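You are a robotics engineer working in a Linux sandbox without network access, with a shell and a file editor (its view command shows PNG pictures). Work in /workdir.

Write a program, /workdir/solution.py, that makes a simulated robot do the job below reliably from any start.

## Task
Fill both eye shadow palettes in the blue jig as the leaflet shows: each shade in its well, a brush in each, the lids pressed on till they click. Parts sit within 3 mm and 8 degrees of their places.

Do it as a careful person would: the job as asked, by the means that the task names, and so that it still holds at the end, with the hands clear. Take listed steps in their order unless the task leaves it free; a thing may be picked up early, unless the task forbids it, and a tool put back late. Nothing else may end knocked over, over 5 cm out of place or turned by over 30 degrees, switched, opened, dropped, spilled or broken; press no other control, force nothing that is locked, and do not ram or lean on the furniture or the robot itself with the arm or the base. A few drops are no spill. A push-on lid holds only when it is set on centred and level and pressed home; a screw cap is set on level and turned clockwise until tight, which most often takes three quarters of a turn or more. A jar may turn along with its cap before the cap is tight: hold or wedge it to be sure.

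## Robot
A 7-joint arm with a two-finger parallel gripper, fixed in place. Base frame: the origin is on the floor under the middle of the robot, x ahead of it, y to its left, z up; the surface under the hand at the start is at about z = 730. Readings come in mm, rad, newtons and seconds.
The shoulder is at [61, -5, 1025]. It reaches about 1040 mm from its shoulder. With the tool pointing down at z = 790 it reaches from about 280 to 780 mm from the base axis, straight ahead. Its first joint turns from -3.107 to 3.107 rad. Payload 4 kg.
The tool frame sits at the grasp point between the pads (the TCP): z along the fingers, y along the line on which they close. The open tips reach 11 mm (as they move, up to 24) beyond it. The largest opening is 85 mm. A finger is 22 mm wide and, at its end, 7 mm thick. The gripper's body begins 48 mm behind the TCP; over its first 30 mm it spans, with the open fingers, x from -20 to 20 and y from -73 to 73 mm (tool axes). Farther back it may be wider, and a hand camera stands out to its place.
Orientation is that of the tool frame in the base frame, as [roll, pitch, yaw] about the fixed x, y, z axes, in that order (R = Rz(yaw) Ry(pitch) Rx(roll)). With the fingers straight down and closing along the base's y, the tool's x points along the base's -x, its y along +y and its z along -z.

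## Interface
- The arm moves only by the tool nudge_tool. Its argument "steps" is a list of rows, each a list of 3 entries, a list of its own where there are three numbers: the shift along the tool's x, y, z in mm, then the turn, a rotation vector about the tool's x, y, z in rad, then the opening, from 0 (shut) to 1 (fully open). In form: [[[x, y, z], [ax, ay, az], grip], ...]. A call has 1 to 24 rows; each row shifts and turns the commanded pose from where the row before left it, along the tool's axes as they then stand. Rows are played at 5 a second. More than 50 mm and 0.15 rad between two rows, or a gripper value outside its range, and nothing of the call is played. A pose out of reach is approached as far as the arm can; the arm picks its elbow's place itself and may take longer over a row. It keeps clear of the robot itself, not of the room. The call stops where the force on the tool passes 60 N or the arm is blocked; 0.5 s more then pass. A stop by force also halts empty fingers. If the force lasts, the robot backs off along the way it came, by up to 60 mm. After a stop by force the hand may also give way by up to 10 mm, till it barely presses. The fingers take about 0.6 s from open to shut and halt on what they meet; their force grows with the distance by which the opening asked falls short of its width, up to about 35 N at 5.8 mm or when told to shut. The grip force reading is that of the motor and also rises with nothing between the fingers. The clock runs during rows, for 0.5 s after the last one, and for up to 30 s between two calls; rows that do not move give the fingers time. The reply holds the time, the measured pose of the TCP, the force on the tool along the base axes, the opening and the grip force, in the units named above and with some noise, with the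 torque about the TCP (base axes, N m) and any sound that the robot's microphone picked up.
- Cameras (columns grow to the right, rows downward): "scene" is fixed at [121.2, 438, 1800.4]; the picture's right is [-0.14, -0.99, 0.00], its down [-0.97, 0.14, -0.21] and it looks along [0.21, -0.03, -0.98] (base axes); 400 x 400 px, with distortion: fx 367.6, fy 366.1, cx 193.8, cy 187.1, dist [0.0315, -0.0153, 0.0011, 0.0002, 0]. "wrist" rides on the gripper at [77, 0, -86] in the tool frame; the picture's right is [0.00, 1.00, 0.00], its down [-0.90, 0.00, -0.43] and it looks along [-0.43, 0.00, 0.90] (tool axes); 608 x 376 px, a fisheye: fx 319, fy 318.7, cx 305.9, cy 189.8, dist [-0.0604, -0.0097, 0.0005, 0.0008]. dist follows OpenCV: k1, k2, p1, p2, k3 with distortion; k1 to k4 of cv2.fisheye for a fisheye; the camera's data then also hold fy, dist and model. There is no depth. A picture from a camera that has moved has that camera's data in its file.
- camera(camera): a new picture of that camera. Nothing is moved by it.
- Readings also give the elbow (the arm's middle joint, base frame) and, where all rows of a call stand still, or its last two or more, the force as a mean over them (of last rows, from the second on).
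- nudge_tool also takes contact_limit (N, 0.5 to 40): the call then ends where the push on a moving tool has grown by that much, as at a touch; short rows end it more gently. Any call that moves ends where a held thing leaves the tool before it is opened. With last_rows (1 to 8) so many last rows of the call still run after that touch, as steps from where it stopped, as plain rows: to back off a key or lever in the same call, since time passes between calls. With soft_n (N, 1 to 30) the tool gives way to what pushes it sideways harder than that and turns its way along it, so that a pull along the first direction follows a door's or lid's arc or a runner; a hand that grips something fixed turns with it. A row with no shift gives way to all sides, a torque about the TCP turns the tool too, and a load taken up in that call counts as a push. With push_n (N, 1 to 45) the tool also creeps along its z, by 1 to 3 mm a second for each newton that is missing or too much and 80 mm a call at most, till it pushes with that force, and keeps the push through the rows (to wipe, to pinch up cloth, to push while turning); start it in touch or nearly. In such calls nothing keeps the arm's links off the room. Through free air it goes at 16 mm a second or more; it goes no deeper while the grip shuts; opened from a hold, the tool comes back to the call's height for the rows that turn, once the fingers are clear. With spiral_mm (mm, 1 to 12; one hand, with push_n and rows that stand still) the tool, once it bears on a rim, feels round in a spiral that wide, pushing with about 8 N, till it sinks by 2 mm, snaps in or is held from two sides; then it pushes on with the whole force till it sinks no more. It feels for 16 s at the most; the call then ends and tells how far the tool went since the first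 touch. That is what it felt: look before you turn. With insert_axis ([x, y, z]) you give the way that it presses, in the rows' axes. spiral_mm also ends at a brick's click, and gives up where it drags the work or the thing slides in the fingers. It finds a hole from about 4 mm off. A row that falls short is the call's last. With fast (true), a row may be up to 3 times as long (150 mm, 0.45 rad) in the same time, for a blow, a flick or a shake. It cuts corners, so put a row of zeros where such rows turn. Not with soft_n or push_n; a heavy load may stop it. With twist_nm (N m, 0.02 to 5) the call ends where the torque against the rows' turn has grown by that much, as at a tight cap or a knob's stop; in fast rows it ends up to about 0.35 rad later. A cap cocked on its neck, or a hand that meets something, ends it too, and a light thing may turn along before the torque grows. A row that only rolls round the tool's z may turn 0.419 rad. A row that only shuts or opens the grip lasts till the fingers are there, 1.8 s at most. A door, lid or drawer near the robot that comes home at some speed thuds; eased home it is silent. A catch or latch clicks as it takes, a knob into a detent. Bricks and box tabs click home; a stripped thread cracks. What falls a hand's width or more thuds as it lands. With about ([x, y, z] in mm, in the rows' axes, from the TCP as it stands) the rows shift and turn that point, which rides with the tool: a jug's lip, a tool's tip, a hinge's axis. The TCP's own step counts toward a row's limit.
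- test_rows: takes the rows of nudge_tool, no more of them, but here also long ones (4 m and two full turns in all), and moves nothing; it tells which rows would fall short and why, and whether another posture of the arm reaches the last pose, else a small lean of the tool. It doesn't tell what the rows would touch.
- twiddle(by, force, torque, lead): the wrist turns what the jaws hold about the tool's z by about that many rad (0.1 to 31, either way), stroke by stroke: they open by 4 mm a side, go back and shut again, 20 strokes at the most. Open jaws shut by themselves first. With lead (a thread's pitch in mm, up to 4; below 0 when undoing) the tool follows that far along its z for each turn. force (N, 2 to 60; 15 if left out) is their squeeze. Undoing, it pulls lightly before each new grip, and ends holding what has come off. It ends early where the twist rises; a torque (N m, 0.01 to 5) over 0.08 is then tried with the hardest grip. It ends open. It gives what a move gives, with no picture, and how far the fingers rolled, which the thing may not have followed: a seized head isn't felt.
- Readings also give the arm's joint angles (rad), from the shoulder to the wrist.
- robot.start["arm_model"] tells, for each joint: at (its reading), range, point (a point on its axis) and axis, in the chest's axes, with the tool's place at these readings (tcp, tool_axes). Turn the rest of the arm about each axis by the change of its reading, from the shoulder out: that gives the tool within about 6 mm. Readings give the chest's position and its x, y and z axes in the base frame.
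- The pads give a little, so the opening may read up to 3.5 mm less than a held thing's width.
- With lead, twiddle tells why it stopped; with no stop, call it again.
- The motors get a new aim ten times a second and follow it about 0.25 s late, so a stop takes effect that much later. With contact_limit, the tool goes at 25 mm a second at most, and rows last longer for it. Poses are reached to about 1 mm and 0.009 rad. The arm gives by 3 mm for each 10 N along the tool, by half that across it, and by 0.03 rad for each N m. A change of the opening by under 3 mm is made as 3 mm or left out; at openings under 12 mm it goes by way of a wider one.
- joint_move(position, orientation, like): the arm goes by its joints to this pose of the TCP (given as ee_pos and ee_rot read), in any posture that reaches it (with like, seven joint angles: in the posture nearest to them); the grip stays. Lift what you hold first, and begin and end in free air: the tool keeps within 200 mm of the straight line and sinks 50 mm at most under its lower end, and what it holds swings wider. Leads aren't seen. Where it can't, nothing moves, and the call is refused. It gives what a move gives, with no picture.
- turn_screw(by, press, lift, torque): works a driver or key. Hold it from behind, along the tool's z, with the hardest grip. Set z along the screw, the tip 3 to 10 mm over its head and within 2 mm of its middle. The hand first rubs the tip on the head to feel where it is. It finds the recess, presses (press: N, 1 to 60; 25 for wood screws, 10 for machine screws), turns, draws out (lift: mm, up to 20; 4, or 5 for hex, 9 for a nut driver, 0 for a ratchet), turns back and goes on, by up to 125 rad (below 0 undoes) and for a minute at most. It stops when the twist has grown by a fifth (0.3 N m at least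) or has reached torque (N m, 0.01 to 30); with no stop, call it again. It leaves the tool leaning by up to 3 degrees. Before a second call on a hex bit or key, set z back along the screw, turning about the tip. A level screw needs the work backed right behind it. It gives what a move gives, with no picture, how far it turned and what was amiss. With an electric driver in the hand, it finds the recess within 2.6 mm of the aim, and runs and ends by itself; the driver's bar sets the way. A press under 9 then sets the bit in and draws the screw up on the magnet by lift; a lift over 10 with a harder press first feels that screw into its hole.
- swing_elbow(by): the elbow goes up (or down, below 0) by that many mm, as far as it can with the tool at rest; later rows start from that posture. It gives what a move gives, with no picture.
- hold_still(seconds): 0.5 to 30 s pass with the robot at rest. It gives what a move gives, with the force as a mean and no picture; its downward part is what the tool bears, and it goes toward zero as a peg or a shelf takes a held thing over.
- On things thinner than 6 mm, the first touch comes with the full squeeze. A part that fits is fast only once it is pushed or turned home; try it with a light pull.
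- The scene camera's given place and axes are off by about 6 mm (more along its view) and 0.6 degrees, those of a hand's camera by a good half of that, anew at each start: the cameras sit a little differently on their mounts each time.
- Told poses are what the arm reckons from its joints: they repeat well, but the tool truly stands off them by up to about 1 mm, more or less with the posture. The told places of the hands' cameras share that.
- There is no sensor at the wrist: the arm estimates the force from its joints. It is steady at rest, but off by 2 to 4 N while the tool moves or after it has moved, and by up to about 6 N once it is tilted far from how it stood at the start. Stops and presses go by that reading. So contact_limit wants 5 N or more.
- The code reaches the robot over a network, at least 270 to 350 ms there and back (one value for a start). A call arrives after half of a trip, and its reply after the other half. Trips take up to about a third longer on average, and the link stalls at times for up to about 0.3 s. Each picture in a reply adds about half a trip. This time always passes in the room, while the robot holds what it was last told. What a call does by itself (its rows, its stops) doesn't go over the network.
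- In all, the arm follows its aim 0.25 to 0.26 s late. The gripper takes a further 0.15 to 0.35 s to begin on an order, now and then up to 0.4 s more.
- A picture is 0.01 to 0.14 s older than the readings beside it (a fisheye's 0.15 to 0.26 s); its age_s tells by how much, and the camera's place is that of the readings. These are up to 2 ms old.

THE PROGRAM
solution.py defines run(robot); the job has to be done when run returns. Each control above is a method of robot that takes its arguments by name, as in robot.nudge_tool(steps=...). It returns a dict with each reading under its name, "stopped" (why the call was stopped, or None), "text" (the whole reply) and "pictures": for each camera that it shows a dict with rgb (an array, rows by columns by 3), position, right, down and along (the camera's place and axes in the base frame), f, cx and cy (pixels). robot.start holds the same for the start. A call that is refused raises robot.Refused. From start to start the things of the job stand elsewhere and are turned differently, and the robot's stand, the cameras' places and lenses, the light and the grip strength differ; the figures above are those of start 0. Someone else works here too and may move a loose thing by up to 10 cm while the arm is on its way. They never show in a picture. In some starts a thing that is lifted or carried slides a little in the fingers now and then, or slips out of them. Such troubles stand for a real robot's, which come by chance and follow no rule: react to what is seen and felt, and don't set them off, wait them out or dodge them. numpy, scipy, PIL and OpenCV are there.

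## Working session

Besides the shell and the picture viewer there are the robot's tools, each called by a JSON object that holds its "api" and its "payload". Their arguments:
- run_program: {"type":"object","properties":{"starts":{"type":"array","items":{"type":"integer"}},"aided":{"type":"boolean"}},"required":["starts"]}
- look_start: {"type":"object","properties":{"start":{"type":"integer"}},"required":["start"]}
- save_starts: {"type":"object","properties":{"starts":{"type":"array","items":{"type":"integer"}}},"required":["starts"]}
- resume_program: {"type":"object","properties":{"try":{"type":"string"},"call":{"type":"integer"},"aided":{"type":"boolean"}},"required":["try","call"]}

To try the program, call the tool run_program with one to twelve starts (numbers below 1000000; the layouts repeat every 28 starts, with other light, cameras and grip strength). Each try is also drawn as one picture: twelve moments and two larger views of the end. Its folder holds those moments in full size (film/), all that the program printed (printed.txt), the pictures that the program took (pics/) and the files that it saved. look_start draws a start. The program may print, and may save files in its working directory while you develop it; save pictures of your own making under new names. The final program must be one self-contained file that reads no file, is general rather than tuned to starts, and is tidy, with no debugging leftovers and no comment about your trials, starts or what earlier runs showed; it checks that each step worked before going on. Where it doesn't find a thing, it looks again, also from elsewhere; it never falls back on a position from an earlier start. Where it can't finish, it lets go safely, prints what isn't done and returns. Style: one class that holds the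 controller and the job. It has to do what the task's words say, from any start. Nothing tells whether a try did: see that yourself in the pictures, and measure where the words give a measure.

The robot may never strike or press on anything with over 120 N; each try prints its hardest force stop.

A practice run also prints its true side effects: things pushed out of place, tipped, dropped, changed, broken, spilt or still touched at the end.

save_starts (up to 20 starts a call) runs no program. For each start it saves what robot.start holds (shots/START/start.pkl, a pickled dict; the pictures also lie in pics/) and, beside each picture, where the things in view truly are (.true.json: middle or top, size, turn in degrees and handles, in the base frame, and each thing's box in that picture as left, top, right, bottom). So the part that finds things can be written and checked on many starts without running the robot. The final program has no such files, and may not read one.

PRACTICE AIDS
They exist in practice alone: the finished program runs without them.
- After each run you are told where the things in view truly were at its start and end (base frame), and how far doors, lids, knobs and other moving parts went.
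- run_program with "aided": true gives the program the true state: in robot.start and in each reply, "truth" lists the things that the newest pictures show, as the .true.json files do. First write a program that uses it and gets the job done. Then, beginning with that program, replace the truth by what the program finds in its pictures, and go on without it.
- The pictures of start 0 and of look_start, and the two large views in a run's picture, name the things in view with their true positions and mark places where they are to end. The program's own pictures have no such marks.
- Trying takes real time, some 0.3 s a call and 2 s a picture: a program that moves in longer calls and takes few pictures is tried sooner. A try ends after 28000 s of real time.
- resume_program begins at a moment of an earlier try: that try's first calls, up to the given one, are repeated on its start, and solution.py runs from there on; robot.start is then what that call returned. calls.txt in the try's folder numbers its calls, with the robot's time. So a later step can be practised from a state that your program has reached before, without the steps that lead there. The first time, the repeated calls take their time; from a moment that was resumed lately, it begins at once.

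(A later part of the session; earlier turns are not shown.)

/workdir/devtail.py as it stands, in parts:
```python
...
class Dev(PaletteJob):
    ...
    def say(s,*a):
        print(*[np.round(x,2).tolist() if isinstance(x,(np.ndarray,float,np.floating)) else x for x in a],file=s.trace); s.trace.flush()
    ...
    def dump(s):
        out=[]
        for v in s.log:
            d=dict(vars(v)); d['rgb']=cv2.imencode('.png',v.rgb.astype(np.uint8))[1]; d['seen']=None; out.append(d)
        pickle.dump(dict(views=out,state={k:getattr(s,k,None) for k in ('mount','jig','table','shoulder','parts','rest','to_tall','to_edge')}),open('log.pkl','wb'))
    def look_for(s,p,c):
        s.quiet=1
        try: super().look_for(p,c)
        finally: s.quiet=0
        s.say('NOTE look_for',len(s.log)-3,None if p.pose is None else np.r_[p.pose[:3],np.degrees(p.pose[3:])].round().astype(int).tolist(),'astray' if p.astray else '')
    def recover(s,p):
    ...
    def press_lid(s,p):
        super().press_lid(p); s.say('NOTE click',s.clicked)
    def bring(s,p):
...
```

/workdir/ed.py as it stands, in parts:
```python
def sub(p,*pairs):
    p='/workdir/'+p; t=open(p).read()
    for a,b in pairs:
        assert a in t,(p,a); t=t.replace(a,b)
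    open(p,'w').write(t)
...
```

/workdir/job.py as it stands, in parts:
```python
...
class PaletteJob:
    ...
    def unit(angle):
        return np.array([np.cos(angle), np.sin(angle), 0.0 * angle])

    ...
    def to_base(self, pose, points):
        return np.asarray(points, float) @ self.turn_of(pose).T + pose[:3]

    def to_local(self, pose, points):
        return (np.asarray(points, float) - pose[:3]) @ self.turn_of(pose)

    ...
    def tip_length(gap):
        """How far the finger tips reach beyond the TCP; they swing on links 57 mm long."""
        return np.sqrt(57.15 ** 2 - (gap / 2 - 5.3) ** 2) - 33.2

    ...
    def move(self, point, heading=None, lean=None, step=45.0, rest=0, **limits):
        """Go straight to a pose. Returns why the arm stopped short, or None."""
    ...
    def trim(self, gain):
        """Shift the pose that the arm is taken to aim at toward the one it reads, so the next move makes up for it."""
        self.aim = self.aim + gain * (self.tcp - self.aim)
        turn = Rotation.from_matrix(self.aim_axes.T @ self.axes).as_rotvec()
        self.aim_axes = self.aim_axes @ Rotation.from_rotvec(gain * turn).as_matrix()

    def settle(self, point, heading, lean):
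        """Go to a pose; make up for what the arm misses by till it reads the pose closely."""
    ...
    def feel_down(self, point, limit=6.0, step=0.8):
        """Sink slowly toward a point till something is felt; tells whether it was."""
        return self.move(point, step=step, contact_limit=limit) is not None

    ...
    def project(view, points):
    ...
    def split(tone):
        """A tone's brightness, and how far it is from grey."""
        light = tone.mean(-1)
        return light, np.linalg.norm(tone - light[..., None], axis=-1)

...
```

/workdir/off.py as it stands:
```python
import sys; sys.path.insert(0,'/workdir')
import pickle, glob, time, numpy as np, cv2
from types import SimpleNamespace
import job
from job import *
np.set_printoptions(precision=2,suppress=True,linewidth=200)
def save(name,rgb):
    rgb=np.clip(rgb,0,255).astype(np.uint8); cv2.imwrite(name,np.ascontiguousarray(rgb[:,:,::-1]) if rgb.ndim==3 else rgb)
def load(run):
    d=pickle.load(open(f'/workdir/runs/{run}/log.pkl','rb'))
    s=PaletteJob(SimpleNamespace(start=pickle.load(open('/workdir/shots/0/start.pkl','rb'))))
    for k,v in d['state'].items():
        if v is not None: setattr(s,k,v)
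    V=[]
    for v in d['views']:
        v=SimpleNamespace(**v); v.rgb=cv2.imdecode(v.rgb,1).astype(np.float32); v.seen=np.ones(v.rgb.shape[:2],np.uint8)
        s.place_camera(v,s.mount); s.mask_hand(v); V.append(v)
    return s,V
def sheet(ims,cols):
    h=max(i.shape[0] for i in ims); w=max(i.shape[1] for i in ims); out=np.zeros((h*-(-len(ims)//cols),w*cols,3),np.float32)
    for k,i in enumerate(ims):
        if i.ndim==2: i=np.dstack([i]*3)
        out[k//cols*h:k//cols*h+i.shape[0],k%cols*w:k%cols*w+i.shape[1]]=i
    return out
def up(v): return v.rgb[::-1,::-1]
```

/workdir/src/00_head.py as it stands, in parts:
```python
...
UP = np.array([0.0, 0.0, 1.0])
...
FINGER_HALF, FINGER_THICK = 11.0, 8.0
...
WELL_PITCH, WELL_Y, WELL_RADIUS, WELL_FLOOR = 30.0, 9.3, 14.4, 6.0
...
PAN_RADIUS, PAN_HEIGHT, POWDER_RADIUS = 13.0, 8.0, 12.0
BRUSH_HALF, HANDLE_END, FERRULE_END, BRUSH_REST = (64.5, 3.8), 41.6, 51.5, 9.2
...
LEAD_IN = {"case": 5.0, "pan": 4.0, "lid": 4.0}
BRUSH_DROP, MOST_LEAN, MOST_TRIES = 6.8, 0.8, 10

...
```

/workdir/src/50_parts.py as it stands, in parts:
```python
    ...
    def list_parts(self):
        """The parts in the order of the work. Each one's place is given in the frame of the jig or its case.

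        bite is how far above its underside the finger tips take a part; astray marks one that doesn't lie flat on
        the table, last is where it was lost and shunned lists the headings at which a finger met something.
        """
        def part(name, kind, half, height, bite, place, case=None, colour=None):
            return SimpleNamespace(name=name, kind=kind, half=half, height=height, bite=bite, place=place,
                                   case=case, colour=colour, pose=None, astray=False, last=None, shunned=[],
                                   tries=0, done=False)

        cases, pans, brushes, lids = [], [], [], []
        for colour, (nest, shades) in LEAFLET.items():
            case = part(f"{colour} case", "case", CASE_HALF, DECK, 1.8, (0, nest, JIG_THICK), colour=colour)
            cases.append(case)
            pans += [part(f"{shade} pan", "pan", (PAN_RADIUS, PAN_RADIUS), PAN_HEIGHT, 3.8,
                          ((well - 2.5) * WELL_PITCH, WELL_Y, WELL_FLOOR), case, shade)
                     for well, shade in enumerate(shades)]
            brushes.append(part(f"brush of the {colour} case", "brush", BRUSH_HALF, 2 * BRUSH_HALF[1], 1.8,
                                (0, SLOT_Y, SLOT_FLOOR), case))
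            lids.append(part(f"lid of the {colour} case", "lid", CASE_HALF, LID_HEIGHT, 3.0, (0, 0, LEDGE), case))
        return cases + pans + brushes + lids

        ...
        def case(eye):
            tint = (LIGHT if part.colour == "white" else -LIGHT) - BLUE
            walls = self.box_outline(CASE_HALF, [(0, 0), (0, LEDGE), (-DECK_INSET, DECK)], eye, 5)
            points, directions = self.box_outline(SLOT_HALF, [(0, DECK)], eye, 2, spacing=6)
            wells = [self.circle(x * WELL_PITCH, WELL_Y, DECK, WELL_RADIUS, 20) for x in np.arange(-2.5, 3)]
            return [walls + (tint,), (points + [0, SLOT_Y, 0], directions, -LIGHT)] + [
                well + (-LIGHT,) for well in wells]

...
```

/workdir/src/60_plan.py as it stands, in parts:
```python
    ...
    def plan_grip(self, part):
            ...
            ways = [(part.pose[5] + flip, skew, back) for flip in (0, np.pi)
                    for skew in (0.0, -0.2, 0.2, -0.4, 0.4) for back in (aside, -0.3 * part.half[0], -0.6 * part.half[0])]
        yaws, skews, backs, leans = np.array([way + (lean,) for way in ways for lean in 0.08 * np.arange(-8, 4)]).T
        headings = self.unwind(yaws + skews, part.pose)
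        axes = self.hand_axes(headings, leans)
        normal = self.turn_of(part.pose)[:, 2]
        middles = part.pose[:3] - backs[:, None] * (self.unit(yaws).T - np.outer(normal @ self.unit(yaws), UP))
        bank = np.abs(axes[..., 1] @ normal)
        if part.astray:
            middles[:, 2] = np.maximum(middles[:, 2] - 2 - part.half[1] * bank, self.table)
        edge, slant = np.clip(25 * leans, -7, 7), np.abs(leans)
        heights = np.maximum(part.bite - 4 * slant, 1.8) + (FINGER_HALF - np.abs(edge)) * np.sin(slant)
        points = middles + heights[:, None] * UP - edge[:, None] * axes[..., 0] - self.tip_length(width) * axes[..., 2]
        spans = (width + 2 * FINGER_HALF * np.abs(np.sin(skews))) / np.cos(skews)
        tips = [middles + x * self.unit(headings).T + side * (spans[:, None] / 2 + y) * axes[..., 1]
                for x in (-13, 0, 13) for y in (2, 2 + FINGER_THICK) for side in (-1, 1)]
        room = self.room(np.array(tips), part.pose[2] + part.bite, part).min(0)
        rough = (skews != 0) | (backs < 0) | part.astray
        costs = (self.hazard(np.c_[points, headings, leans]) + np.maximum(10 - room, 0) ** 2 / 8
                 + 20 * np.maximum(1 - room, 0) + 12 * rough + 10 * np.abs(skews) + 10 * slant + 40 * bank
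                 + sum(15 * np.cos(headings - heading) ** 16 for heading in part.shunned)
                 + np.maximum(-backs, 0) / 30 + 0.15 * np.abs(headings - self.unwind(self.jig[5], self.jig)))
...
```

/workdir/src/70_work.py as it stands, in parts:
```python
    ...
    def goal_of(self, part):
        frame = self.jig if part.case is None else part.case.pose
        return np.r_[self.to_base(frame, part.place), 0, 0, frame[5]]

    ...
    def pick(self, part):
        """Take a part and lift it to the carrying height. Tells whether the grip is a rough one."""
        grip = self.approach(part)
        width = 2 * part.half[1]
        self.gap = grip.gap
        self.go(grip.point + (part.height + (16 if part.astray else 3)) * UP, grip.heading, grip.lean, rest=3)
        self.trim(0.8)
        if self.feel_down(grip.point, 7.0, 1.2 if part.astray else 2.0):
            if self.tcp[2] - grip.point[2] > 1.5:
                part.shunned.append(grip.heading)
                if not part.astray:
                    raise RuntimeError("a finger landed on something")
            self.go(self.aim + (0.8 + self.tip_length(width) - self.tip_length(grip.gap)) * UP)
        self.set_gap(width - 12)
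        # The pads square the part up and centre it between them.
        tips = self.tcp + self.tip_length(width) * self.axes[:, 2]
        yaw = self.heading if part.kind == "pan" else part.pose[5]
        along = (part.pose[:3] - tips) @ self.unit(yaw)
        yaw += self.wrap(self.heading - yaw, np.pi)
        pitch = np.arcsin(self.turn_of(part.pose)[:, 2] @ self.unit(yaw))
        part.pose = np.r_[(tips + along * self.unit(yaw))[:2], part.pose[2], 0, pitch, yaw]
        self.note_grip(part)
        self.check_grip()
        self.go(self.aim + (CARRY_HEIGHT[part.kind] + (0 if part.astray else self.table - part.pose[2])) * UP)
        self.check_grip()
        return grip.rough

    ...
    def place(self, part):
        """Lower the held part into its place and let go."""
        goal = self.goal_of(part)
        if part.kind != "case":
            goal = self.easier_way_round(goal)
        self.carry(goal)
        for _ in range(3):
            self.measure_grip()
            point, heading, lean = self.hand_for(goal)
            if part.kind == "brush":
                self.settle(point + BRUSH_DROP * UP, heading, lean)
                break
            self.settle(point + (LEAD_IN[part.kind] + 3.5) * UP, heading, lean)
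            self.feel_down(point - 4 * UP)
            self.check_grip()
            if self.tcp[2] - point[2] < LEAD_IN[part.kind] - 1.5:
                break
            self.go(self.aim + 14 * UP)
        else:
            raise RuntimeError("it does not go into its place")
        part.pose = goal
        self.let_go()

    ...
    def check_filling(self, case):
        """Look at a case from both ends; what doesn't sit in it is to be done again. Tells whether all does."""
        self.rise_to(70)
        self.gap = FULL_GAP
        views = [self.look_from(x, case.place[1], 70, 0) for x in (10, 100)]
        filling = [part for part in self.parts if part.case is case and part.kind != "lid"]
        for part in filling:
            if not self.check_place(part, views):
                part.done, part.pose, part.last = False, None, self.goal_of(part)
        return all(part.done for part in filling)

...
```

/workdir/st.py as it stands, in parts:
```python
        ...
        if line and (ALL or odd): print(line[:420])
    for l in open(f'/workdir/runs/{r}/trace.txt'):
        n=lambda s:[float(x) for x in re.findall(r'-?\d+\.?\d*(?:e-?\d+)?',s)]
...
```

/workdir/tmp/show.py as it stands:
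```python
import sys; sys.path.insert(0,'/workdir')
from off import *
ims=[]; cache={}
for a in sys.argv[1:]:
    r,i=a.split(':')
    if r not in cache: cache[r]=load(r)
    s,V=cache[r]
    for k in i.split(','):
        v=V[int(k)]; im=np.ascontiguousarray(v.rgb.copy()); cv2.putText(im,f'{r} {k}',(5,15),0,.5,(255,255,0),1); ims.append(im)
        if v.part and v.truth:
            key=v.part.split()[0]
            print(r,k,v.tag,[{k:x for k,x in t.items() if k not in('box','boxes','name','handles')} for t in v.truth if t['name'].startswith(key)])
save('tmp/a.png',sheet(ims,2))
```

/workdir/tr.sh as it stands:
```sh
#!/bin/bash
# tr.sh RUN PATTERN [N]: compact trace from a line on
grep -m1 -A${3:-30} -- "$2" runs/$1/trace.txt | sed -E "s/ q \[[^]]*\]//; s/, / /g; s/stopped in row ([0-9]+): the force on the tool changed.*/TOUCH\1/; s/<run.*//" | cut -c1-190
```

{"api": "run_program", "payload": {"starts": [3,9,16], "aided": true}}

```text
start 3: the program ran to its end; ended at 1321 s after 792 calls; force stops 0; side effects: none; picture: runs/013_start3/film.png
truly, at the start (base frame, mm): white palette case middle [117.0, 365.0, 735.0], turned 133.0 degrees; cream eye shadow middle [461.0, 471.0, 734.0], turned 122.0 degrees; gold eye shadow middle [666.0, 96.0, 734.0], turned 171.0 degrees; orange eye shadow middle [773.0, 220.0, 734.0], turned 90.0 degrees; pink eye shadow middle [374.0, 80.0, 734.0], turned 29.0 degrees; red eye shadow middle [728.0, 42.0, 734.0], turned 174.0 degrees; brown eye shadow middle [541.0, 170.0, 734.0], turned 162.0 degrees; double-ended brush middle [258.0, 233.0, 743.0], turned -63.0 degrees; black palette case middle [152.0, 448.0, 735.0], turned -43.0 degrees; grey eye shadow middle [636.0, 294.0, 734.0], turned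 169.0 degrees; green eye shadow middle [586.0, 224.0, 734.0], turned -46.0 degrees; teal eye shadow middle [561.0, -2.0, 734.0], turned 158.0 degrees; blue eye shadow middle [567.0, 278.0, 734.0], turned -148.0 degrees; purple eye shadow middle [560.0, 365.0, 734.0], turned 141.0 degrees; black eye shadow middle [678.0, 164.0, 734.0], turned -57.0 degrees; double-ended brush middle [294.0, 251.0, 743.0], turned -63.0 degrees
truly, at the end (base frame, mm): white palette case middle [378.0, 300.0, 741.0], turned -45.0 degrees; cream eye shadow middle [331.0, 360.0, 746.0], turned 1.0 degrees; gold eye shadow middle [353.0, 339.0, 746.0], turned 171.0 degrees; orange eye shadow middle [374.0, 317.0, 746.0], turned 60.0 degrees; pink eye shadow middle [395.0, 297.0, 746.0], turned 29.0 degrees; red eye shadow middle [416.0, 275.0, 746.0], turned 175.0 degrees; brown eye shadow middle [437.0, 254.0, 746.0], turned 162.0 degrees; double-ended brush middle [431.0, 353.0, 746.0], turned -45.0 degrees; black palette case middle [442.0, 364.0, 741.0], turned -45.0 degrees; grey eye shadow middle [396.0, 424.0, 746.0], turned 139.0 degrees; green eye shadow middle [417.0, 402.0, 746.0], turned -46.0 degrees; teal eye shadow middle [437.0, 382.0, 746.0], turned 158.0 degrees; blue eye shadow middle [459.0, 360.0, 746.0], turned -148.0 degrees; purple eye shadow middle [480.0, 339.0, 746.0], turned 96.0 degrees; black eye shadow middle [502.0, 318.0, 746.0], turned -56.0 degrees; double-ended brush middle [367.0, 289.0, 746.0], turned -45.0 degrees
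Not done: grey pan, green pan, cream pan, gold pan, lid of the black case, lid of the white case.

start 9: the program ran to its end; ended at 1429 s after 810 calls; force stops 0; side effects: none; picture: runs/013_start9/film.png
truly, at the start (base frame, mm): white palette case middle [26.0, 627.0, 735.0], turned -38.0 degrees; cream eye shadow middle [456.0, 169.0, 734.0], turned 107.0 degrees; gold eye shadow middle [503.0, 564.0, 734.0], turned 34.0 degrees; orange eye shadow middle [464.0, 368.0, 734.0], turned 67.0 degrees; pink eye shadow middle [680.0, 351.0, 734.0], turned -95.0 degrees; red eye shadow middle [360.0, 363.0, 734.0], turned -47.0 degrees; brown eye shadow middle [650.0, 250.0, 734.0], turned 35.0 degrees; double-ended brush middle [191.0, 424.0, 743.0], turned -53.0 degrees; black palette case middle [92.0, 691.0, 735.0], turned -44.0 degrees; grey eye shadow middle [415.0, 269.0, 734.0], turned 44.0 degrees; green eye shadow middle [264.0, 342.0, 734.0], turned -174.0 degrees; teal eye shadow middle [563.0, 167.0, 734.0], turned 6.0 degrees; blue eye shadow middle [492.0, 433.0, 734.0], turned 11.0 degrees; purple eye shadow middle [559.0, 617.0, 734.0], turned -4.0 degrees; black eye shadow middle [488.0, 291.0, 734.0], turned 53.0 degrees; double-ended brush middle [223.0, 448.0, 743.0], turned -53.0 degrees
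truly, at the end (base frame, mm): white palette case middle [308.0, 513.0, 741.0], turned -45.0 degrees; cream eye shadow middle [261.0, 572.0, 746.0], turned 107.0 degrees; gold eye shadow middle [283.0, 551.0, 746.0], turned 49.0 degrees; orange eye shadow middle [304.0, 530.0, 746.0], turned 68.0 degrees; pink eye shadow middle [325.0, 509.0, 746.0], turned -95.0 degrees; red eye shadow middle [346.0, 487.0, 746.0], turned -47.0 degrees; brown eye shadow middle [367.0, 466.0, 746.0], turned 35.0 degrees; double-ended brush middle [362.0, 565.0, 746.0], turned -45.0 degrees; black palette case middle [372.0, 576.0, 741.0], turned -45.0 degrees; grey eye shadow middle [325.0, 636.0, 746.0], turned 45.0 degrees; green eye shadow middle [347.0, 615.0, 746.0], turned -174.0 degrees; teal eye shadow middle [368.0, 594.0, 746.0], turned 6.0 degrees; blue eye shadow middle [389.0, 572.0, 746.0], turned 11.0 degrees; purple eye shadow middle [411.0, 552.0, 746.0], turned 71.0 degrees; black eye shadow middle [432.0, 530.0, 746.0], turned 53.0 degrees; double-ended brush middle [298.0, 502.0, 746.0], turned -45.0 degrees
The brown pan: a move was stopped (stopped in row 5: the held thing left the tool; the commanded pose is now the measured one).
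Not done: grey pan, green pan, cream pan, gold pan, lid of the black case, lid of the white case.

start 16: the program ran to its end; ended at 1487 s after 830 calls; force stops 1, the hardest at 60 N; side effects: none; picture: runs/013_start16/film.png
truly, at the start (base frame, mm): white palette case middle [368.0, 533.0, 735.0], turned -99.0 degrees; cream eye shadow middle [426.0, 42.0, 734.0], turned 21.0 degrees; gold eye shadow middle [345.0, 162.0, 734.0], turned -132.0 degrees; orange eye shadow middle [667.0, -18.0, 734.0], turned -5.0 degrees; pink eye shadow middle [529.0, -9.0, 734.0], turned -59.0 degrees; red eye shadow middle [676.0, 200.0, 734.0], turned -46.0 degrees; brown eye shadow middle [475.0, -116.0, 734.0], turned 149.0 degrees; double-ended brush middle [338.0, 323.0, 743.0], turned -86.0 degrees; black palette case middle [470.0, 513.0, 735.0], turned -91.0 degrees; grey eye shadow middle [348.0, 29.0, 734.0], turned -99.0 degrees; green eye shadow middle [657.0, 130.0, 734.0], turned 17.0 degrees; teal eye shadow middle [411.0, -86.0, 734.0], turned -146.0 degrees; blue eye shadow middle [762.0, -33.0, 734.0], turned -179.0 degrees; purple eye shadow middle [674.0, 274.0, 734.0], turned -158.0 degrees; black eye shadow middle [527.0, 46.0, 734.0], turned 59.0 degrees; double-ended brush middle [378.0, 325.0, 743.0], turned -86.0 degrees
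truly, at the end (base frame, mm): white palette case middle [480.0, 245.0, 741.0], turned -90.0 degrees; cream eye shadow middle [490.0, 319.0, 746.0], turned 21.0 degrees; gold eye shadow middle [490.0, 289.0, 746.0], turned -133.0 degrees; orange eye shadow middle [490.0, 260.0, 746.0], turned -6.0 degrees; pink eye shadow middle [490.0, 230.0, 746.0], turned -60.0 degrees; red eye shadow middle [490.0, 200.0, 746.0], turned -106.0 degrees; brown eye shadow middle [489.0, 170.0, 746.0], turned 149.0 degrees; double-ended brush middle [555.0, 245.0, 746.0], turned -90.0 degrees; black palette case middle [571.0, 245.0, 741.0], turned -90.0 degrees; grey eye shadow middle [580.0, 320.0, 746.0], turned -99.0 degrees; green eye shadow middle [580.0, 290.0, 746.0], turned 16.0 degrees; teal eye shadow middle [580.0, 260.0, 746.0], turned -146.0 degrees; blue eye shadow middle [580.0, 230.0, 746.0], turned 152.0 degrees; purple eye shadow middle [580.0, 200.0, 746.0], turned 142.0 degrees; black eye shadow middle [580.0, 170.0, 746.0], turned 59.0 degrees; double-ended brush middle [465.0, 245.0, 746.0], turned -91.0 degrees
The black case: a finger landed on something.
The brush of the black case: a move was stopped (stopped in row 1: the force on the tool passed its limit at 60 N (the readings are from after the stop); the commanded pose is now the measured one).
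Not done: grey pan, green pan, cream pan, gold pan, lid of the black case, lid of the white case.
```

```bash
cd /workdir; ./st.py 013_start3 013_start9 013_start16 | cut -c1-250 | awk '!/look_for.*\]$|^lid/ || c++<4' | head -50; ./tr.sh 013_start16 "BRING brush of the black" 16
```

```text
== 013_start3
lid blackC   l61(0.0,0.0,0.0 t0,0 s0.00) l61(0.0,0.0,0.0 t0,0 s0.00)
grey         !look_for 62 [396,424,743,0,0,-45] astray
green        !look_for 65 [418,402,742,0,0,-45] astray
lid blackC   l69(0.0,0.0,0.0 t0,0 s0.00) l69(0.0,0.0,0.0 t0,0 s0.00)
grey         !look_for 70 [396,424,743,0,0,-45] astray
green        !look_for 73 [417,402,742,0,0,-45] astray
lid blackC   l77(0.0,0.0,0.0 t0,0 s0.00) l77(0.0,0.0,0.0 t0,0 s0.00)
grey         !look_for 78 [396,424,742,0,0,-45] astray
green        !look_for 81 [417,402,742,0,0,-45] astray
lid blackC   l85(0.0,0.0,0.0 t0,0 s0.00) l85(0.0,0.0,0.0 t0,0 s0.00)
grey         !look_for 86 [396,424,743,0,0,-45] astray
green        !look_for 89 [418,402,742,0,0,-45] astray
grey         !look_for 94 [396,424,742,0,0,-45] astray
green        !look_for 97 [417,402,742,0,0,-45] astray
grey         !look_for 102 [396,424,743,0,0,-45] astray
green        !look_for 105 [417,402,742,0,0,-45] astray
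grey         !look_for 110 [396,424,743,0,0,-45] astray
green        !look_for 113 [417,402,742,0,0,-45] astray
grey         !look_for 118 [396,424,743,0,0,-45] astray
green        !look_for 121 [417,402,742,0,0,-45] astray
grey         !look_for 126 [396,424,743,0,0,-45] astray
green        !look_for 129 [417,402,742,0,0,-45] astray
cream        !look_for 136 [332,359,742,0,0,-45] astray
gold         !look_for 139 [353,339,742,0,0,-45] astray
cream        !look_for 144 [332,360,742,0,0,-45] astray
gold         !look_for 147 [353,339,742,0,0,-45] astray
cream        !look_for 152 [332,359,742,0,0,-45] astray
gold         !look_for 155 [353,339,742,0,0,-45] astray
cream        !look_for 160 [332,359,742,0,0,-45] astray
gold         !look_for 163 [353,339,742,0,0,-45] astray
cream        !look_for 168 [332,359,742,0,0,-45] astray
gold         !look_for 171 [353,339,742,0,0,-45] astray
cream        !look_for 176 [332,360,742,0,0,-45] astray
gold         !look_for 179 [353,339,742,0,0,-45] astray
cream        !look_for 184 [332,360,742,0,0,-45] astray
gold         !look_for 187 [353,339,742,0,0,-45] astray
cream        !look_for 192 [332,360,742,0,0,-45] astray
gold         !look_for 195 [353,339,742,0,0,-45] astray
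cream        !look_for 200 [332,360,742,0,0,-45] astray
gold         !look_for 203 [353,339,742,0,0,-45] astray
== 013_start9
brown        T0.3 !FAIL a move was stopped (stopped in row 5: the held thing left t
brown        !look_for 52 [577,307,730,0,0,-45] m56(0.8,0.5,0.0 t0,1 s0.64) T4.6 b57(-0.9,0.1,0.0 t-0,2 s0.99)
grey         !look_for 66 [325,636,743,0,0,-45] astray
green        !look_for 69 [347,615,742,0,0,-45] astray
grey         !look_for 74 [325,636,743,0,0,-45] astray
green        !look_for 77 [347,615,742,0,0,-45] astray
grey         !look_for 82 [325,636,743,0,0,-45] astray
green        !look_for 85 [347,615,742,0,0,-45] astray
BRING brush of the black case
  grip [338.99 321.64 766.19] -85.97 0.0 19.6 False
  mv 543.4 [489.4 169.1 816.19] h -90.23 l -0.02 err [0.2 -0.3 0.01] [-0.39 0.04] F [-0.4 0.0 0.7] o 32.7 0.0  
  mv 545.3 [338.15 333.61 816.19] h -85.97 l 0.0 err [0.75 0.29 0.51] [-0.01 -0.11] F [-0.6 -0.6 1.9] o 25.5 0.1  
LOOK 58 approach<pick<bring
  fit [58] brush [338.1 323.26 740.46] [0.0 0.0 -86.1] moved [-0.89 -0.39 0.0] share 0.93
  fit [58] brush [376.92 338.45 740.46] [0.0 0.0 -86.11] moved [-0.08 -3.19 0.0] share 0.82
  fit [58] brush [338.1 323.26 740.46] [0.0 0.0 -86.1] moved [-0.89 1.61 0.0] share 0.93
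  grip [338.1 323.26 766.19] -86.1 0.0 19.6 False
  mv 549.3 [338.1 323.26 776.79] h -86.1 l 0.0 err [0.5 0.24 -0.19] [0.12 -0.17] F [-2.1 0.0 3.8] o 19.8 0.1  
  mv 551.4 [338.1 323.26 766.19] h -86.1 l 0.0 err [0.3 0.34 1.11] [-0.39 0.23] F [-1.6 0.2 2.5] o 19.8 0.0  
  mv 553.0 [338.1 323.26 766.19] h -86.1 l 0.0 err [0.3 0.34 1.21] [-0.39 0.23] F [-1.6 0.1 2.6] o 6.8 31.6  
  mv 554.3 [338.1 323.26 786.99] h -86.1 l 0.0 err [0.1 0.24 -15.99] [-0.39 0.23] F [-0.1 -0.6 4.5] o 0.0 21.7 stopped in row 1: the force on the tool passed its limit at 60 N (the  
FAIL a move was stopped (stopped in row 1: the force on the tool passed its limit at 60 N (the readings are from after the stop); the commanded pose is now the measured one)
  mv 557.4 [338.2 323.5 771.0] h -86.1 l 0.0 err [-0.3 0.0 -1.2] [-0.39 0.23] F [-0.6 -1.9 0.3] o 7.6 0.1  
  mv 558.7 [338.2 323.5 811.26] h -86.1 l 0.0 err [0.3 0.5 -0.76] [-0.39 0.11] F [-0.5 0.1 -0.4] o 7.6 0.2  
BRING brush of the black case
```

```bash
cd /workdir && python3 tmp/show.py 013_start16:58,60 | cut -c1-100; grep -A30 "BRING brush of the black" runs/013_start16/trace.txt | tail -14 | sed -E "s/ q \[[^]]*\]//; s/, / /g" | cut -c1-170; ./st.py 013_start3 013_start9 013_start16 | grep -v -E "^(grey|green|cream|gold) +!look_for|^lid" | cut -c1-250; ./st.py -a 013_start3 013_start9 013_start16 | grep -E "^(black|white)C|^brush"| cut -c1-200
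```

```text
013_start16 58 approach<pick<bring []
013_start16 60 look_round<look_for<look_for []
  mv 594.5 [338.22 323.32 766.19] h -87.19 l 0.0 err [0.78 0.08 0.51] [0.18 0.17] F [-1.9 -0.5 1.7] o 20.1 0.0  
  mv 596.4 [338.22 323.32 766.19] h -87.19 l 0.0 err [0.58 -0.12 0.41] [0.18 0.17] F [-2.0 -0.5 1.7] o 7.6 31.3  
  mv 597.5 [338.22 323.32 786.99] h -87.19 l 0.0 err [0.18 -0.02 0.51] [0.18 0.11] F [-1.8 -0.3 2.0] o 7.6 31.8  
  mv 599.7 [555.26 244.63 787.4] h -89.94 l 0.0 err [0.24 0.17 -0.4] [0.24 0.11] F [-2.9 -0.1 2.7] o 7.6 31.1  
LOOK 63 measure_grip<place<bring
  fit [63] brush [555.34 244.93 762.08] [0.3 0.16 -89.82] moved [-0.41 0.13 0.02] share 0.89
  mv 603.5 [555.67 244.62 776.68] h -90.01 l 0.01 err [0.53 0.38 0.72] [0.31 -0.16] F [-1.3 1.4 3.1] o 7.6 31.3  
  mv 605.1 [555.67 244.62 776.68] h -90.01 l 0.01 err [-0.37 -0.52 -0.18] [-0.21 0.35] F [-2.4 0.5 3.3] o 7.6 32.0  
  mv 606.8 [555.67 244.62 776.68] h -90.01 l 0.01 err [0.23 0.48 -0.18] [-0.21 -0.16] F [-0.7 -0.3 2.6] o 7.6 32.0  
  mv 608.3 [555.85 245.0 776.54] h -90.01 l 0.01 err [0.15 0.1 -0.04] [0.31 -0.16] F [-0.7 -1.2 3.1] o 14.4 0.0  
  mv 609.7 [555.85 245.0 826.54] h -90.01 l 0.01 err [0.05 -0.6 0.46] [0.31 -0.16] F [0.4 0.6 -0.1] o 14.4 0.0  
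LOOK 64 bring<bring<run
  fit [64] brush [555.23 244.91 743.76] [0.0 0.0 270.06] moved [-0.03 0.13 0.0] share 0.97
BRING brush of the white case
== 013_start3
== 013_start9
brown        T0.3 !FAIL a move was stopped (stopped in row 5: the held thing left t
brown        !look_for 52 [577,307,730,0,0,-45] m56(0.8,0.5,0.0 t0,1 s0.64) T4.6 b57(-0.9,0.1,0.0 t-0,2 s0.99)
== 013_start16
blackC       T4.4 !FAIL a finger landed on something
blackC       !look_for 13 [460,465,731,0,0,-91] m17(-0.2,-0.5,-0.9 t-0,0 s0.91) T3.1 b18(0.0,0.7,0.0 t0,0 s0.79)
brush blackC T-16.0 !FAIL a move was stopped (stopped in row 1: the force on the tool
brush blackC !look_for 59 [339,323,740,0,0,-87] m63(-0.4,0.1,0.0 t0,0 s0.89) b64(-0.0,0.1,0.0 t0,0 s0.97)
blackC       m13(0.9,0.1,-0.8 t0,-0 s0.89) T3.3 b14(-0.4,0.4,0.0 t0,0 s0.80)
whiteC       m16(-0.5,0.1,-0.2 t-0,1 s0.89) T3.8 b17(-0.1,0.4,0.0 t0,0 s0.78)
brush blackC m55(0.6,0.6,0.0 t-0,-0 s0.90) b56(0.1,0.0,0.0 t0,0 s0.94)
brush whiteC m58(0.7,0.5,-0.0 t0,0 s0.91) b59(-0.3,-0.7,0.0 t0,0 s0.96)
blackC       m13(0.0,0.1,-0.8 t0,-0 s0.84) T3.4 b14(0.4,0.1,0.0 t0,0 s0.74)
whiteC       m16(0.0,0.2,-0.3 t-0,-0 s0.80) T3.5 b17(-0.1,0.1,0.0 t0,0 s0.78)
brush blackC m59(0.4,-0.2,0.0 t-0,-0 s0.84) b60(0.3,-0.4,0.0 t0,0 s0.96)
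brush whiteC m62(0.0,0.1,-0.0 t-0,1 s0.88) b63(0.6,0.3,0.0 t0,0 s0.90)
blackC       T4.4 !FAIL a finger landed on something
blackC       !look_for 13 [460,465,731,0,0,-91] m17(-0.2,-0.5,-0.9 t-0,0 s0.91) T3.1 b18(0.0,0.7,0.0 t0,0 s0.79)
whiteC       m20(-0.3,-0.5,-0.8 t0,-0 s0.85) T3.4 b21(0.3,0.1,0.0 t0,0 s0.84)
brush blackC T-16.0 !FAIL a move was stopped (stopped in row 1: the force on the tool
brush blackC !look_for 59 [339,323,740,0,0,-87] m63(-0.4,0.1,0.0 t0,0 s0.89) b64(-0.0,0.1,0.0 t0,0 s0.97)
brush whiteC m66(-0.4,0.1,-0.0 t0,0 s0.84) b67(0.1,0.1,0.0 t0,0 s0.96)
```

View /workdir/tmp/a.png

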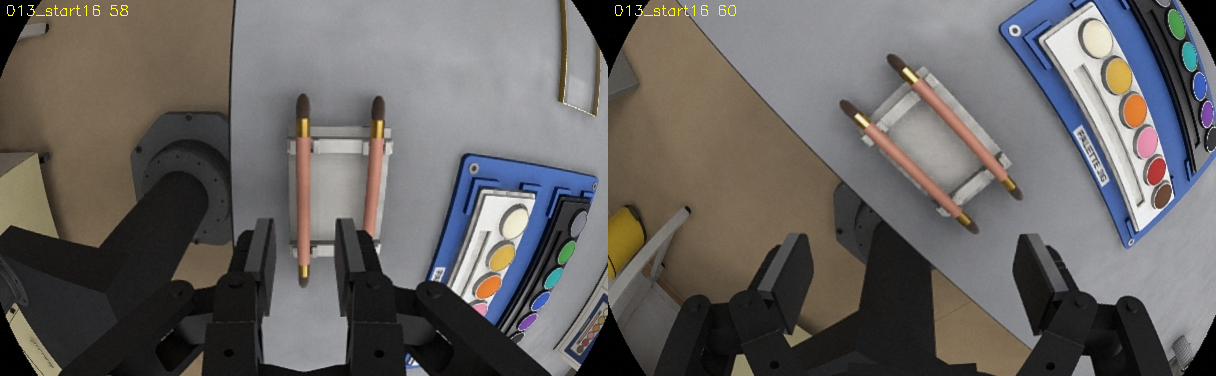

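```bash
cd /workdir && python3 - <<'E'
from ed import *
sub('src/00_head.py',("BRUSH_DROP, MOST_LEAN, MOST_TRIES = 6.8, 0.8, 10","MOST_LEAN, MOST_TRIES = 0.8, 10"))
sub('src/50_parts.py',("2 * BRUSH_HALF[1], 1.8,","2 * BRUSH_HALF[1], 0.2,"),("DECK, 1.8, (0, nest","DECK, 1.4, (0, nest"))
sub('src/60_plan.py',("""        if part.astray:
            middles[:, 2] = np.maximum(middles[:, 2] - 2 - part.half[1] * bank, self.table)
        edge, slant = np.clip(25 * leans, -7, 7), np.abs(leans)
        heights = np.maximum(part.bite - 4 * slant, 1.8) + (FINGER_HALF - np.abs(edge)) * np.sin(slant)
""","""        edge, slant = np.clip(25 * leans, -7, 7), np.abs(leans)
        bites = part.bite - 4 * slant - part.astray * (2 + part.half[1] * bank)
        heights = np.maximum(bites, self.table + 1.4 - middles[:, 2]) + (FINGER_HALF - np.abs(edge)) * np.sin(slant)
"""))
sub('src/70_work.py',("for x in (10, 100)]","for x in (-105, -15)]"),
("""        if self.feel_down(grip.point, 7.0, 1.2 if part.astray else 2.0):
""","""        touched = self.feel_down(grip.point, 7.0, 1.2 if part.astray else 2.0)
        if not touched and self.tcp[2] - grip.point[2] > 0.5:
            self.trim(0.8)
            touched = self.feel_down(grip.point, 7.0)
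        if touched:
"""),
("""                self.settle(point + BRUSH_DROP * UP, heading, lean)
""","""                # The fingers have no room beside the pans, so they let the brush go just above them.
                tips = point[2] - self.tip_length(self.opening) * np.cos(lean) - FINGER_HALF * abs(np.sin(lean))
                self.settle(point + (part.case.pose[2] + WELL_FLOOR + PAN_HEIGHT + 1.2 - tips) * UP, heading, lean)
"""))
open('/workdir/exp5.py','w').write('''class Drop(Dev):
    """test harness: lets each chosen part go once on its way, somewhere over or near the jig"""
    def carry(s,pose):
        p=s.held.part
        if s.left.get(p.name,0)>0 and np.linalg.norm(pose[:2]-s.goal_of(p)[:2])<1:
            s.left[p.name]-=1
            r=s.rng; g=s.to_local(s.jig,pose[:3])
            if p.kind=='pan': xy=[r.uniform(-110,120),r.uniform(-90,90)]
            elif p.kind=='brush': xy=[r.uniform(-25,25),r.uniform(-100,g[1])]
            else: xy=[r.uniform(-130,-5),g[1]+r.uniform(-25,45)]
            at=np.r_[s.to_base(s.jig,xy+[0]),0,0,pose[5]+r.normal(0,.2)]
            way=s.unit(s.jig[5]+{'pan':np.pi+r.normal(0,.6),'brush':np.pi/2}.get(p.kind,0))
            at[:3]-=35*way
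            super().carry(at)
            s.gap=s.opening+8
            s.move(s.aim+90*way)
            s.say('NOTE DROP',np.round(xy).tolist())
            raise RuntimeError('test drop')
        super().carry(pose)
    def look_for(s,p,c):
        super().look_for(p,c)
        key=p.name.replace(' pan',' eye').replace(' case',' pal') if p.kind in('pan','case') else 'double' if p.kind=='brush' else '?'
        T=[t for v in s.log[-3:] for t in v.truth if t['name'].startswith(key)]
        if T:
            t=min(T,key=lambda t:np.hypot(*(np.array(t['centre'][:2])-(c if p.pose is None else p.pose)[:2])))
            e='' if p.pose is None else (s.to_base(p.pose,[0,0,p.height/2])-t['centre']).round().astype(int).tolist()
            s.say('NOTE true',s.to_local(s.jig,t['centre']).round().astype(int).tolist(),'tilt',t['tilt'],'err',e)
def run(robot):
    s=Drop(robot); s.rng=np.random.default_rng(int(abs(robot.start['ee_pos'][0]*10))+SEED); s.left={p.name:1 for p in s.parts}
    import builtins; pr=builtins.print
    globals()['print']=lambda *a,**k: pr(*a,**k) if k or not str(a[0]).startswith('The ') else None
    try: s.run()
    finally: s.dump()
SEED=0
''')
E
./build.sh exp5.py
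```

```text
(no output)
```

{"api": "run_program", "payload": {"starts": [13,2], "aided": true}}

```text
start 13: the program ran to its end; ended at 2895 s after 1503 calls; force stops 0; side effects: none; picture: runs/014_start13/film.png
truly, at the start (base frame, mm): white palette case middle [100.0, 414.0, 735.0], turned -56.0 degrees; cream eye shadow middle [701.0, 91.0, 734.0], turned 36.0 degrees; gold eye shadow middle [307.0, 158.0, 734.0], turned -8.0 degrees; orange eye shadow middle [569.0, 139.0, 734.0], turned -142.0 degrees; pink eye shadow middle [551.0, -79.0, 734.0], turned 25.0 degrees; red eye shadow middle [532.0, 244.0, 734.0], turned -112.0 degrees; brown eye shadow middle [484.0, 6.0, 734.0], turned 141.0 degrees; double-ended brush middle [247.0, 248.0, 743.0], turned -31.0 degrees; black palette case middle [158.0, 488.0, 735.0], turned -43.0 degrees; grey eye shadow middle [568.0, 354.0, 734.0], turned 134.0 degrees; green eye shadow middle [574.0, 203.0, 734.0], turned 174.0 degrees; teal eye shadow middle [824.0, 231.0, 734.0], turned 40.0 degrees; blue eye shadow middle [613.0, 85.0, 734.0], turned -65.0 degrees; purple eye shadow middle [401.0, 152.0, 734.0], turned -179.0 degrees; black eye shadow middle [393.0, 69.0, 734.0], turned -43.0 degrees; double-ended brush middle [268.0, 283.0, 743.0], turned -31.0 degrees
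truly, at the end (base frame, mm): white palette case middle [378.0, 300.0, 741.0], turned -45.0 degrees; cream eye shadow middle [332.0, 359.0, 746.0], turned 20.0 degrees; gold eye shadow middle [352.0, 338.0, 746.0], turned -17.0 degrees; orange eye shadow middle [374.0, 317.0, 746.0], turned -124.0 degrees; pink eye shadow middle [396.0, 296.0, 746.0], turned 35.0 degrees; red eye shadow middle [417.0, 275.0, 746.0], turned -101.0 degrees; brown eye shadow middle [531.0, 368.0, 734.0], turned 85.0 degrees; double-ended brush middle [433.0, 354.0, 746.0], turned -45.0 degrees; black palette case middle [442.0, 364.0, 741.0], turned -45.0 degrees; grey eye shadow middle [396.0, 424.0, 746.0], turned 15.0 degrees; green eye shadow middle [417.0, 403.0, 746.0], turned -173.0 degrees; teal eye shadow middle [439.0, 381.0, 746.0], turned 119.0 degrees; blue eye shadow middle [460.0, 360.0, 746.0], turned 32.0 degrees; purple eye shadow middle [481.0, 340.0, 746.0], turned -177.0 degrees; black eye shadow middle [502.0, 318.0, 746.0], turned 51.0 degrees; double-ended brush middle [401.0, 355.0, 740.0], turned -42.0 degrees
Not done: brown pan, brush of the white case, lid of the white case.

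start 2: the program ran to its end; ended at 4201 s after 2212 calls; force stops 0; side effects: none; picture: runs/014_start2/film.png
truly, at the start (base frame, mm): white palette case middle [37.0, 546.0, 735.0], turned -38.0 degrees; cream eye shadow middle [256.0, 319.0, 734.0], turned -79.0 degrees; gold eye shadow middle [434.0, 407.0, 734.0], turned 13.0 degrees; orange eye shadow middle [373.0, 325.0, 734.0], turned -132.0 degrees; pink eye shadow middle [165.0, 359.0, 734.0], turned -48.0 degrees; red eye shadow middle [452.0, 600.0, 734.0], turned 142.0 degrees; brown eye shadow middle [588.0, 326.0, 734.0], turned -21.0 degrees; double-ended brush middle [185.0, 401.0, 743.0], turned -45.0 degrees; black palette case middle [55.0, 670.0, 735.0], turned -49.0 degrees; grey eye shadow middle [367.0, 244.0, 734.0], turned -86.0 degrees; green eye shadow middle [414.0, 292.0, 734.0], turned 42.0 degrees; teal eye shadow middle [576.0, 429.0, 734.0], turned -37.0 degrees; blue eye shadow middle [592.0, 192.0, 734.0], turned -148.0 degrees; purple eye shadow middle [450.0, 154.0, 734.0], turned 16.0 degrees; black eye shadow middle [520.0, 395.0, 734.0], turned -98.0 degrees; double-ended brush middle [213.0, 429.0, 743.0], turned -45.0 degrees
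truly, at the end (base frame, mm): white palette case middle [272.0, 478.0, 741.0], turned -45.0 degrees; cream eye shadow middle [226.0, 537.0, 746.0], turned -55.0 degrees; gold eye shadow middle [247.0, 516.0, 746.0], turned -110.0 degrees; orange eye shadow middle [268.0, 495.0, 746.0], turned -125.0 degrees; pink eye shadow middle [289.0, 474.0, 746.0], turned -93.0 degrees; red eye shadow middle [354.0, 472.0, 745.0], turned 75.0 degrees; brown eye shadow middle [224.0, 479.0, 746.0], turned -7.0 degrees; double-ended brush middle [306.0, 512.0, 740.0], turned -55.0 degrees; black palette case middle [336.0, 541.0, 741.0], turned -45.0 degrees; grey eye shadow middle [290.0, 601.0, 746.0], turned -41.0 degrees; green eye shadow middle [416.0, 413.0, 734.0], turned -83.0 degrees; teal eye shadow middle [332.0, 558.0, 746.0], turned -46.0 degrees; blue eye shadow middle [354.0, 537.0, 746.0], turned -128.0 degrees; purple eye shadow middle [443.0, 326.0, 734.0], turned -44.0 degrees; black eye shadow middle [396.0, 495.0, 746.0], turned -109.0 degrees; double-ended brush middle [261.0, 467.0, 746.0], turned -45.0 degrees
Not done: green pan, purple pan, red pan, brown pan, brush of the black case, lid of the black case, lid of the white case.
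```

```bash
cd /workdir; cat > dr.py <<'E'
#!/usr/bin/env python3
# dr.py RUN: per part, the drops, searches and failures in short
import sys,re,collections
for r in sys.argv[1:]:
    print('==',r); P=collections.OrderedDict(); cur=None
    for l in open(f'/workdir/runs/{r}/trace.txt'):
        l=l.strip().replace(', ',',')
        if l.startswith('BRING'): cur=P.setdefault(l[6:].replace(' of the','').replace(' case','C').replace(' pan',''),[]); cur.append('|')
        elif cur is None: continue
        elif l.startswith('NOTE look_for'): cur.append('#'+l.split()[2]+('x' if 'None' in l else 'a' if 'astray' in l else 'f')+(' '+l.split()[3] if 'lid' in list(P)[-1] else ''))
        elif l.startswith('NOTE true'): cur.append(l[10:].replace(' tilt ','t').replace(' err ','e').replace('e[0,0,0]',''))
        elif l.startswith('FAIL') and 'test drop' not in l: cur.append('!'+l[5:].replace('it ','').replace('a move was stopped (stopped in ','')[:22])
        elif l.startswith('NOTE click'): cur.append(l[5:])
    for k,v in P.items(): print(k,' '.join(v)[:230],f'({v.count("|")})')
E
chmod +x dr.py; ./dr.py 014_start13 014_start2
```

```text
== 014_start13
blackC | | #13a [-38,98,12]t13 #16a [-38,98,12]t13e[0,1,0] | (3)
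whiteC | | #23a [-105,-62,16]t6e[0,1,0] #26a [-105,-62,16]t6e[0,1,0] | (3)
grey | | #33a [-39,-52,20]t0e[-1,1,0] | (3)
green | | #40a [-9,36,20]t0e[-1,0,1] | (3)
teal | | #47f [-168,63,4]t0e[-1,1,0] (2)
blue | | #54f [71,105,4]t0 (2)
purple | | #61a [-90,-35,20]t0e[-1,-1,0] #64a [-90,-35,20]t0 | (3)
black | | #71f [93,100,7]t16e[-1,0,-3] (2)
cream | | #78x [124,31,7]t18 err #81x [124,31,7]t18 err !is no longer where was | #90x [124,31,7]t18 err #93a [124,31,7]t18e[-1,0,2] #96x [124,31,7]t18 err !is no longer where was | #105a [124,31,7]t18e[0,0,4] | (5)
gold | | #112a [54,54,24]t0e[-1,0,0] #115a [54,54,24]t0e[-1,0,0] | (3)
orange | | #122a [-80,-58,22]t11e[-1,0,0] #125a [-80,-58,22]t11e[-1,0,0] | (3)
pink | | #132a [53,-67,20]t0e[-1,0,1] #135a [53,-67,20]t0 | (3)
red | | #142a [61,59,24]t0 | (3)
brown | | #149x [60,111,4]t180 err #152x [60,111,4]t180 err !was not found | #160x [60,111,4]t180 err #163x [60,111,4]t180 err !was not found | #171x [60,111,4]t180 err #174x [60,111,4]t180 err !was not found | #182x [60,111,4]t180 err  (10)
brush blackC | | #249a [-3,-46,24]t10e[0,1,1] | (3)
brush whiteC | | #256f [-21,6,10]t164e[0,0,3] !is not in the fingers | #260f [-21,10,10]t146e[-1,0,3] !a finger landed on som | #264f [-21,10,10]t146e[-1,0,3] !a finger landed on som | #268f [-21,10,10]t146e[-1,0,3] !a finger landed on som | # (10)
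lid blackC | | #295a [397,383,746,-17,2,134] #298a [397,383,746,-17,2,134] | click True (3)
== 014_start2
blackC | | #13a [-36,57,13]t2e[0,0,1] #16a [-36,57,13]t2e[0,0,1] | (3)
whiteC | | #23a [-55,-57,14]t2 #26a [-55,-57,14]t2e[0,0,1] | (3)
grey | | #33a [63,-37,19]t0e[1,1,1] #36a [63,-37,19]t0e[0,0,1] | (3)
green | | #43x [147,11,3]t180 err #46x [147,11,3]t180 err !was not found | #54x [147,11,3]t180 err #57x [147,11,3]t180 err !was not found | #65x [147,11,3]t180 err #68x [147,11,3]t180 err !was not found | #76x [147,11,3]t180 err #79x [1 (10)
teal | | #138a [-29,51,19]t0e[0,0,1] #141a [-29,51,19]t0e[0,0,1] | (3)
blue | | #148a [45,54,15]t0e[0,0,1] #151a [45,54,15]t0e[0,0,1] | (3)
purple | | #158a [123,-34,7]t19e[1,-1,4] #161a [123,-34,7]t19e[1,-2,3] | !is no longer where was | #165f [226,-27,8]t29e[0,0,-4] !is no longer where was | #169f [226,-27,8]t29e[0,0,-4] !is no longer where was | #173f [226,-27,8]t29e[-1,0 (10)
black | | #193a [-111,45,9]t0e[0,0,1] | (3)
cream | | #200x [125,-58,6]t18 err #203x [125,-58,6]t18 err !is no longer where was | #212x [125,-58,6]t18 err #215x [125,-58,6]t18 err !is no longer where was | #224x [125,-58,6]t18 err #227x [125,-58,6]t18 err !is no longer where was  (6)
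gold | !is no longer where was | #243f [244,-20,3]t0e[-1,1,1] | #247a [-13,-94,7]t20e[0,-1,2] | (4)
orange | | #254a [41,64,19]t0e[0,1,1] #257a [41,64,19]t0e[0,0,1] | (3)
pink | | #264f [82,121,3]t0e[0,0,1] (2)
red | | #271x [57,8,14]t26 err #274x [57,8,14]t26 err !is no longer where was | #283x [57,8,14]t26 err #286x [57,8,14]t26 err !was not found | #294x [57,8,14]t26 err #297x [57,8,14]t26 err !is no longer where was | #306x [57,8,14]t26  (10)
brown | | #370x [-36,-76,16]t40 err #373x [-36,-76,16]t40 err !is no longer where was | #382x [-36,-76,16]t40 err #385x [-36,-76,16]t40 err !was not found | #393x [-36,-76,16]t40 err #396x [-36,-76,16]t40 err !was not found | #404x [-36 (10)
brush blackC | | #470f [0,-6,9]t11e[0,1,4] !is not in the fingers | #474f [0,-1,9]t56e[-1,0,4] !is not in the fingers | #478f [0,-4,9]t11e[-1,0,4] !is not in the fingers | #482f [0,-1,9]t56e[0,0,4] !is not in the fingers | #486f [0,1,9]t75e[0, (10)
brush whiteC | | #507f [3,-107,3]t9e[1,1,1] !row 1: the held thing  | #511f [3,-108,3]t11e[0,1,1] (3)
```

```bash
cd /workdir && cat > tmp/cut.py <<'E'
import sys; sys.path.insert(0,'/workdir')
from off import *
# keep only the look-round triples of a run, to load quickly
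for run in sys.argv[1:]:
    d=pickle.load(open(f'/workdir/runs/{run}/log.pkl','rb')); V=d['views']; keep=[]; seen=set(); i=0
    while i<len(V):
        if V[i]['tag'].startswith('look_round') and i+2<len(V):
            key=V[i]['part']; k=key.replace(' pan',' eye').replace(' case',' pal') if ' of ' not in key else 'double' if 'brush' in key else '?'
            T=[t for v in V[i:i+3] for t in v['truth'] if t['name'].startswith(k)]
            sig=(key,tuple(sorted({tuple(t['centre']) for t in T})))
            if sum(x==sig for x in seen if 0)==0 and (sig,0) not in seen or (sig,1) not in seen:
                seen.add((sig,int((sig,0) in seen))); keep+=V[i:i+3]
            i+=3
        else: i+=1
    import os; os.makedirs(f'/workdir/runs/{run}r',exist_ok=True); d['views']=keep; pickle.dump(d,open(f'/workdir/runs/{run}r/log.pkl','wb')); print(run,[v['index'] for v in keep[::3]])
E
python3 tmp/cut.py 014_start13 014_start2
cat > tmp/t16.py <<'E'
import sys; sys.path.insert(0,'/workdir')
from off import *
ims=[]
for run,ks in (('014_start13r',(71,78,149)),('014_start2r',(43,158,165,200,271,370))):
    s,V=load(run); I={v.index:v for v in V}
    for k in ks:
        key=I[k].part.replace(' pan',' eye'); t=[t for j in range(3) for t in I[k+j].truth if t['name'].startswith(key)][0]
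        for j in range(3):
            v=I[k+j]; c=s.project(v,np.array(t['centre'],float)); im=cv2.getRectSubPix(v.rgb,(70,70),tuple(map(float,c))); im=cv2.resize(im,None,fx=2.5,fy=2.5,interpolation=cv2.INTER_CUBIC)
            cv2.putText(im,f'{k+j} {key[:6]} t{t["tilt"]}',(2,12),0,.45,(255,255,0),1); ims.append(im)
save('tmp/a.png',sheet(ims,9))
E
python3 tmp/t16.py
```

```text
014_start13 [13, 16, 23, 26, 33, 40, 47, 54, 61, 64, 71, 78, 81, 112, 115, 122, 125, 132, 135, 142, 149, 152, 249, 256, 260, 264, 288, 295, 298]
014_start2 [13, 16, 23, 26, 33, 36, 43, 46, 138, 141, 148, 151, 158, 161, 165, 169, 193, 200, 203, 243, 247, 254, 257, 264, 271, 274, 370, 373, 470, 474, 478, 482, 486, 490, 494, 498, 507, 511]
```

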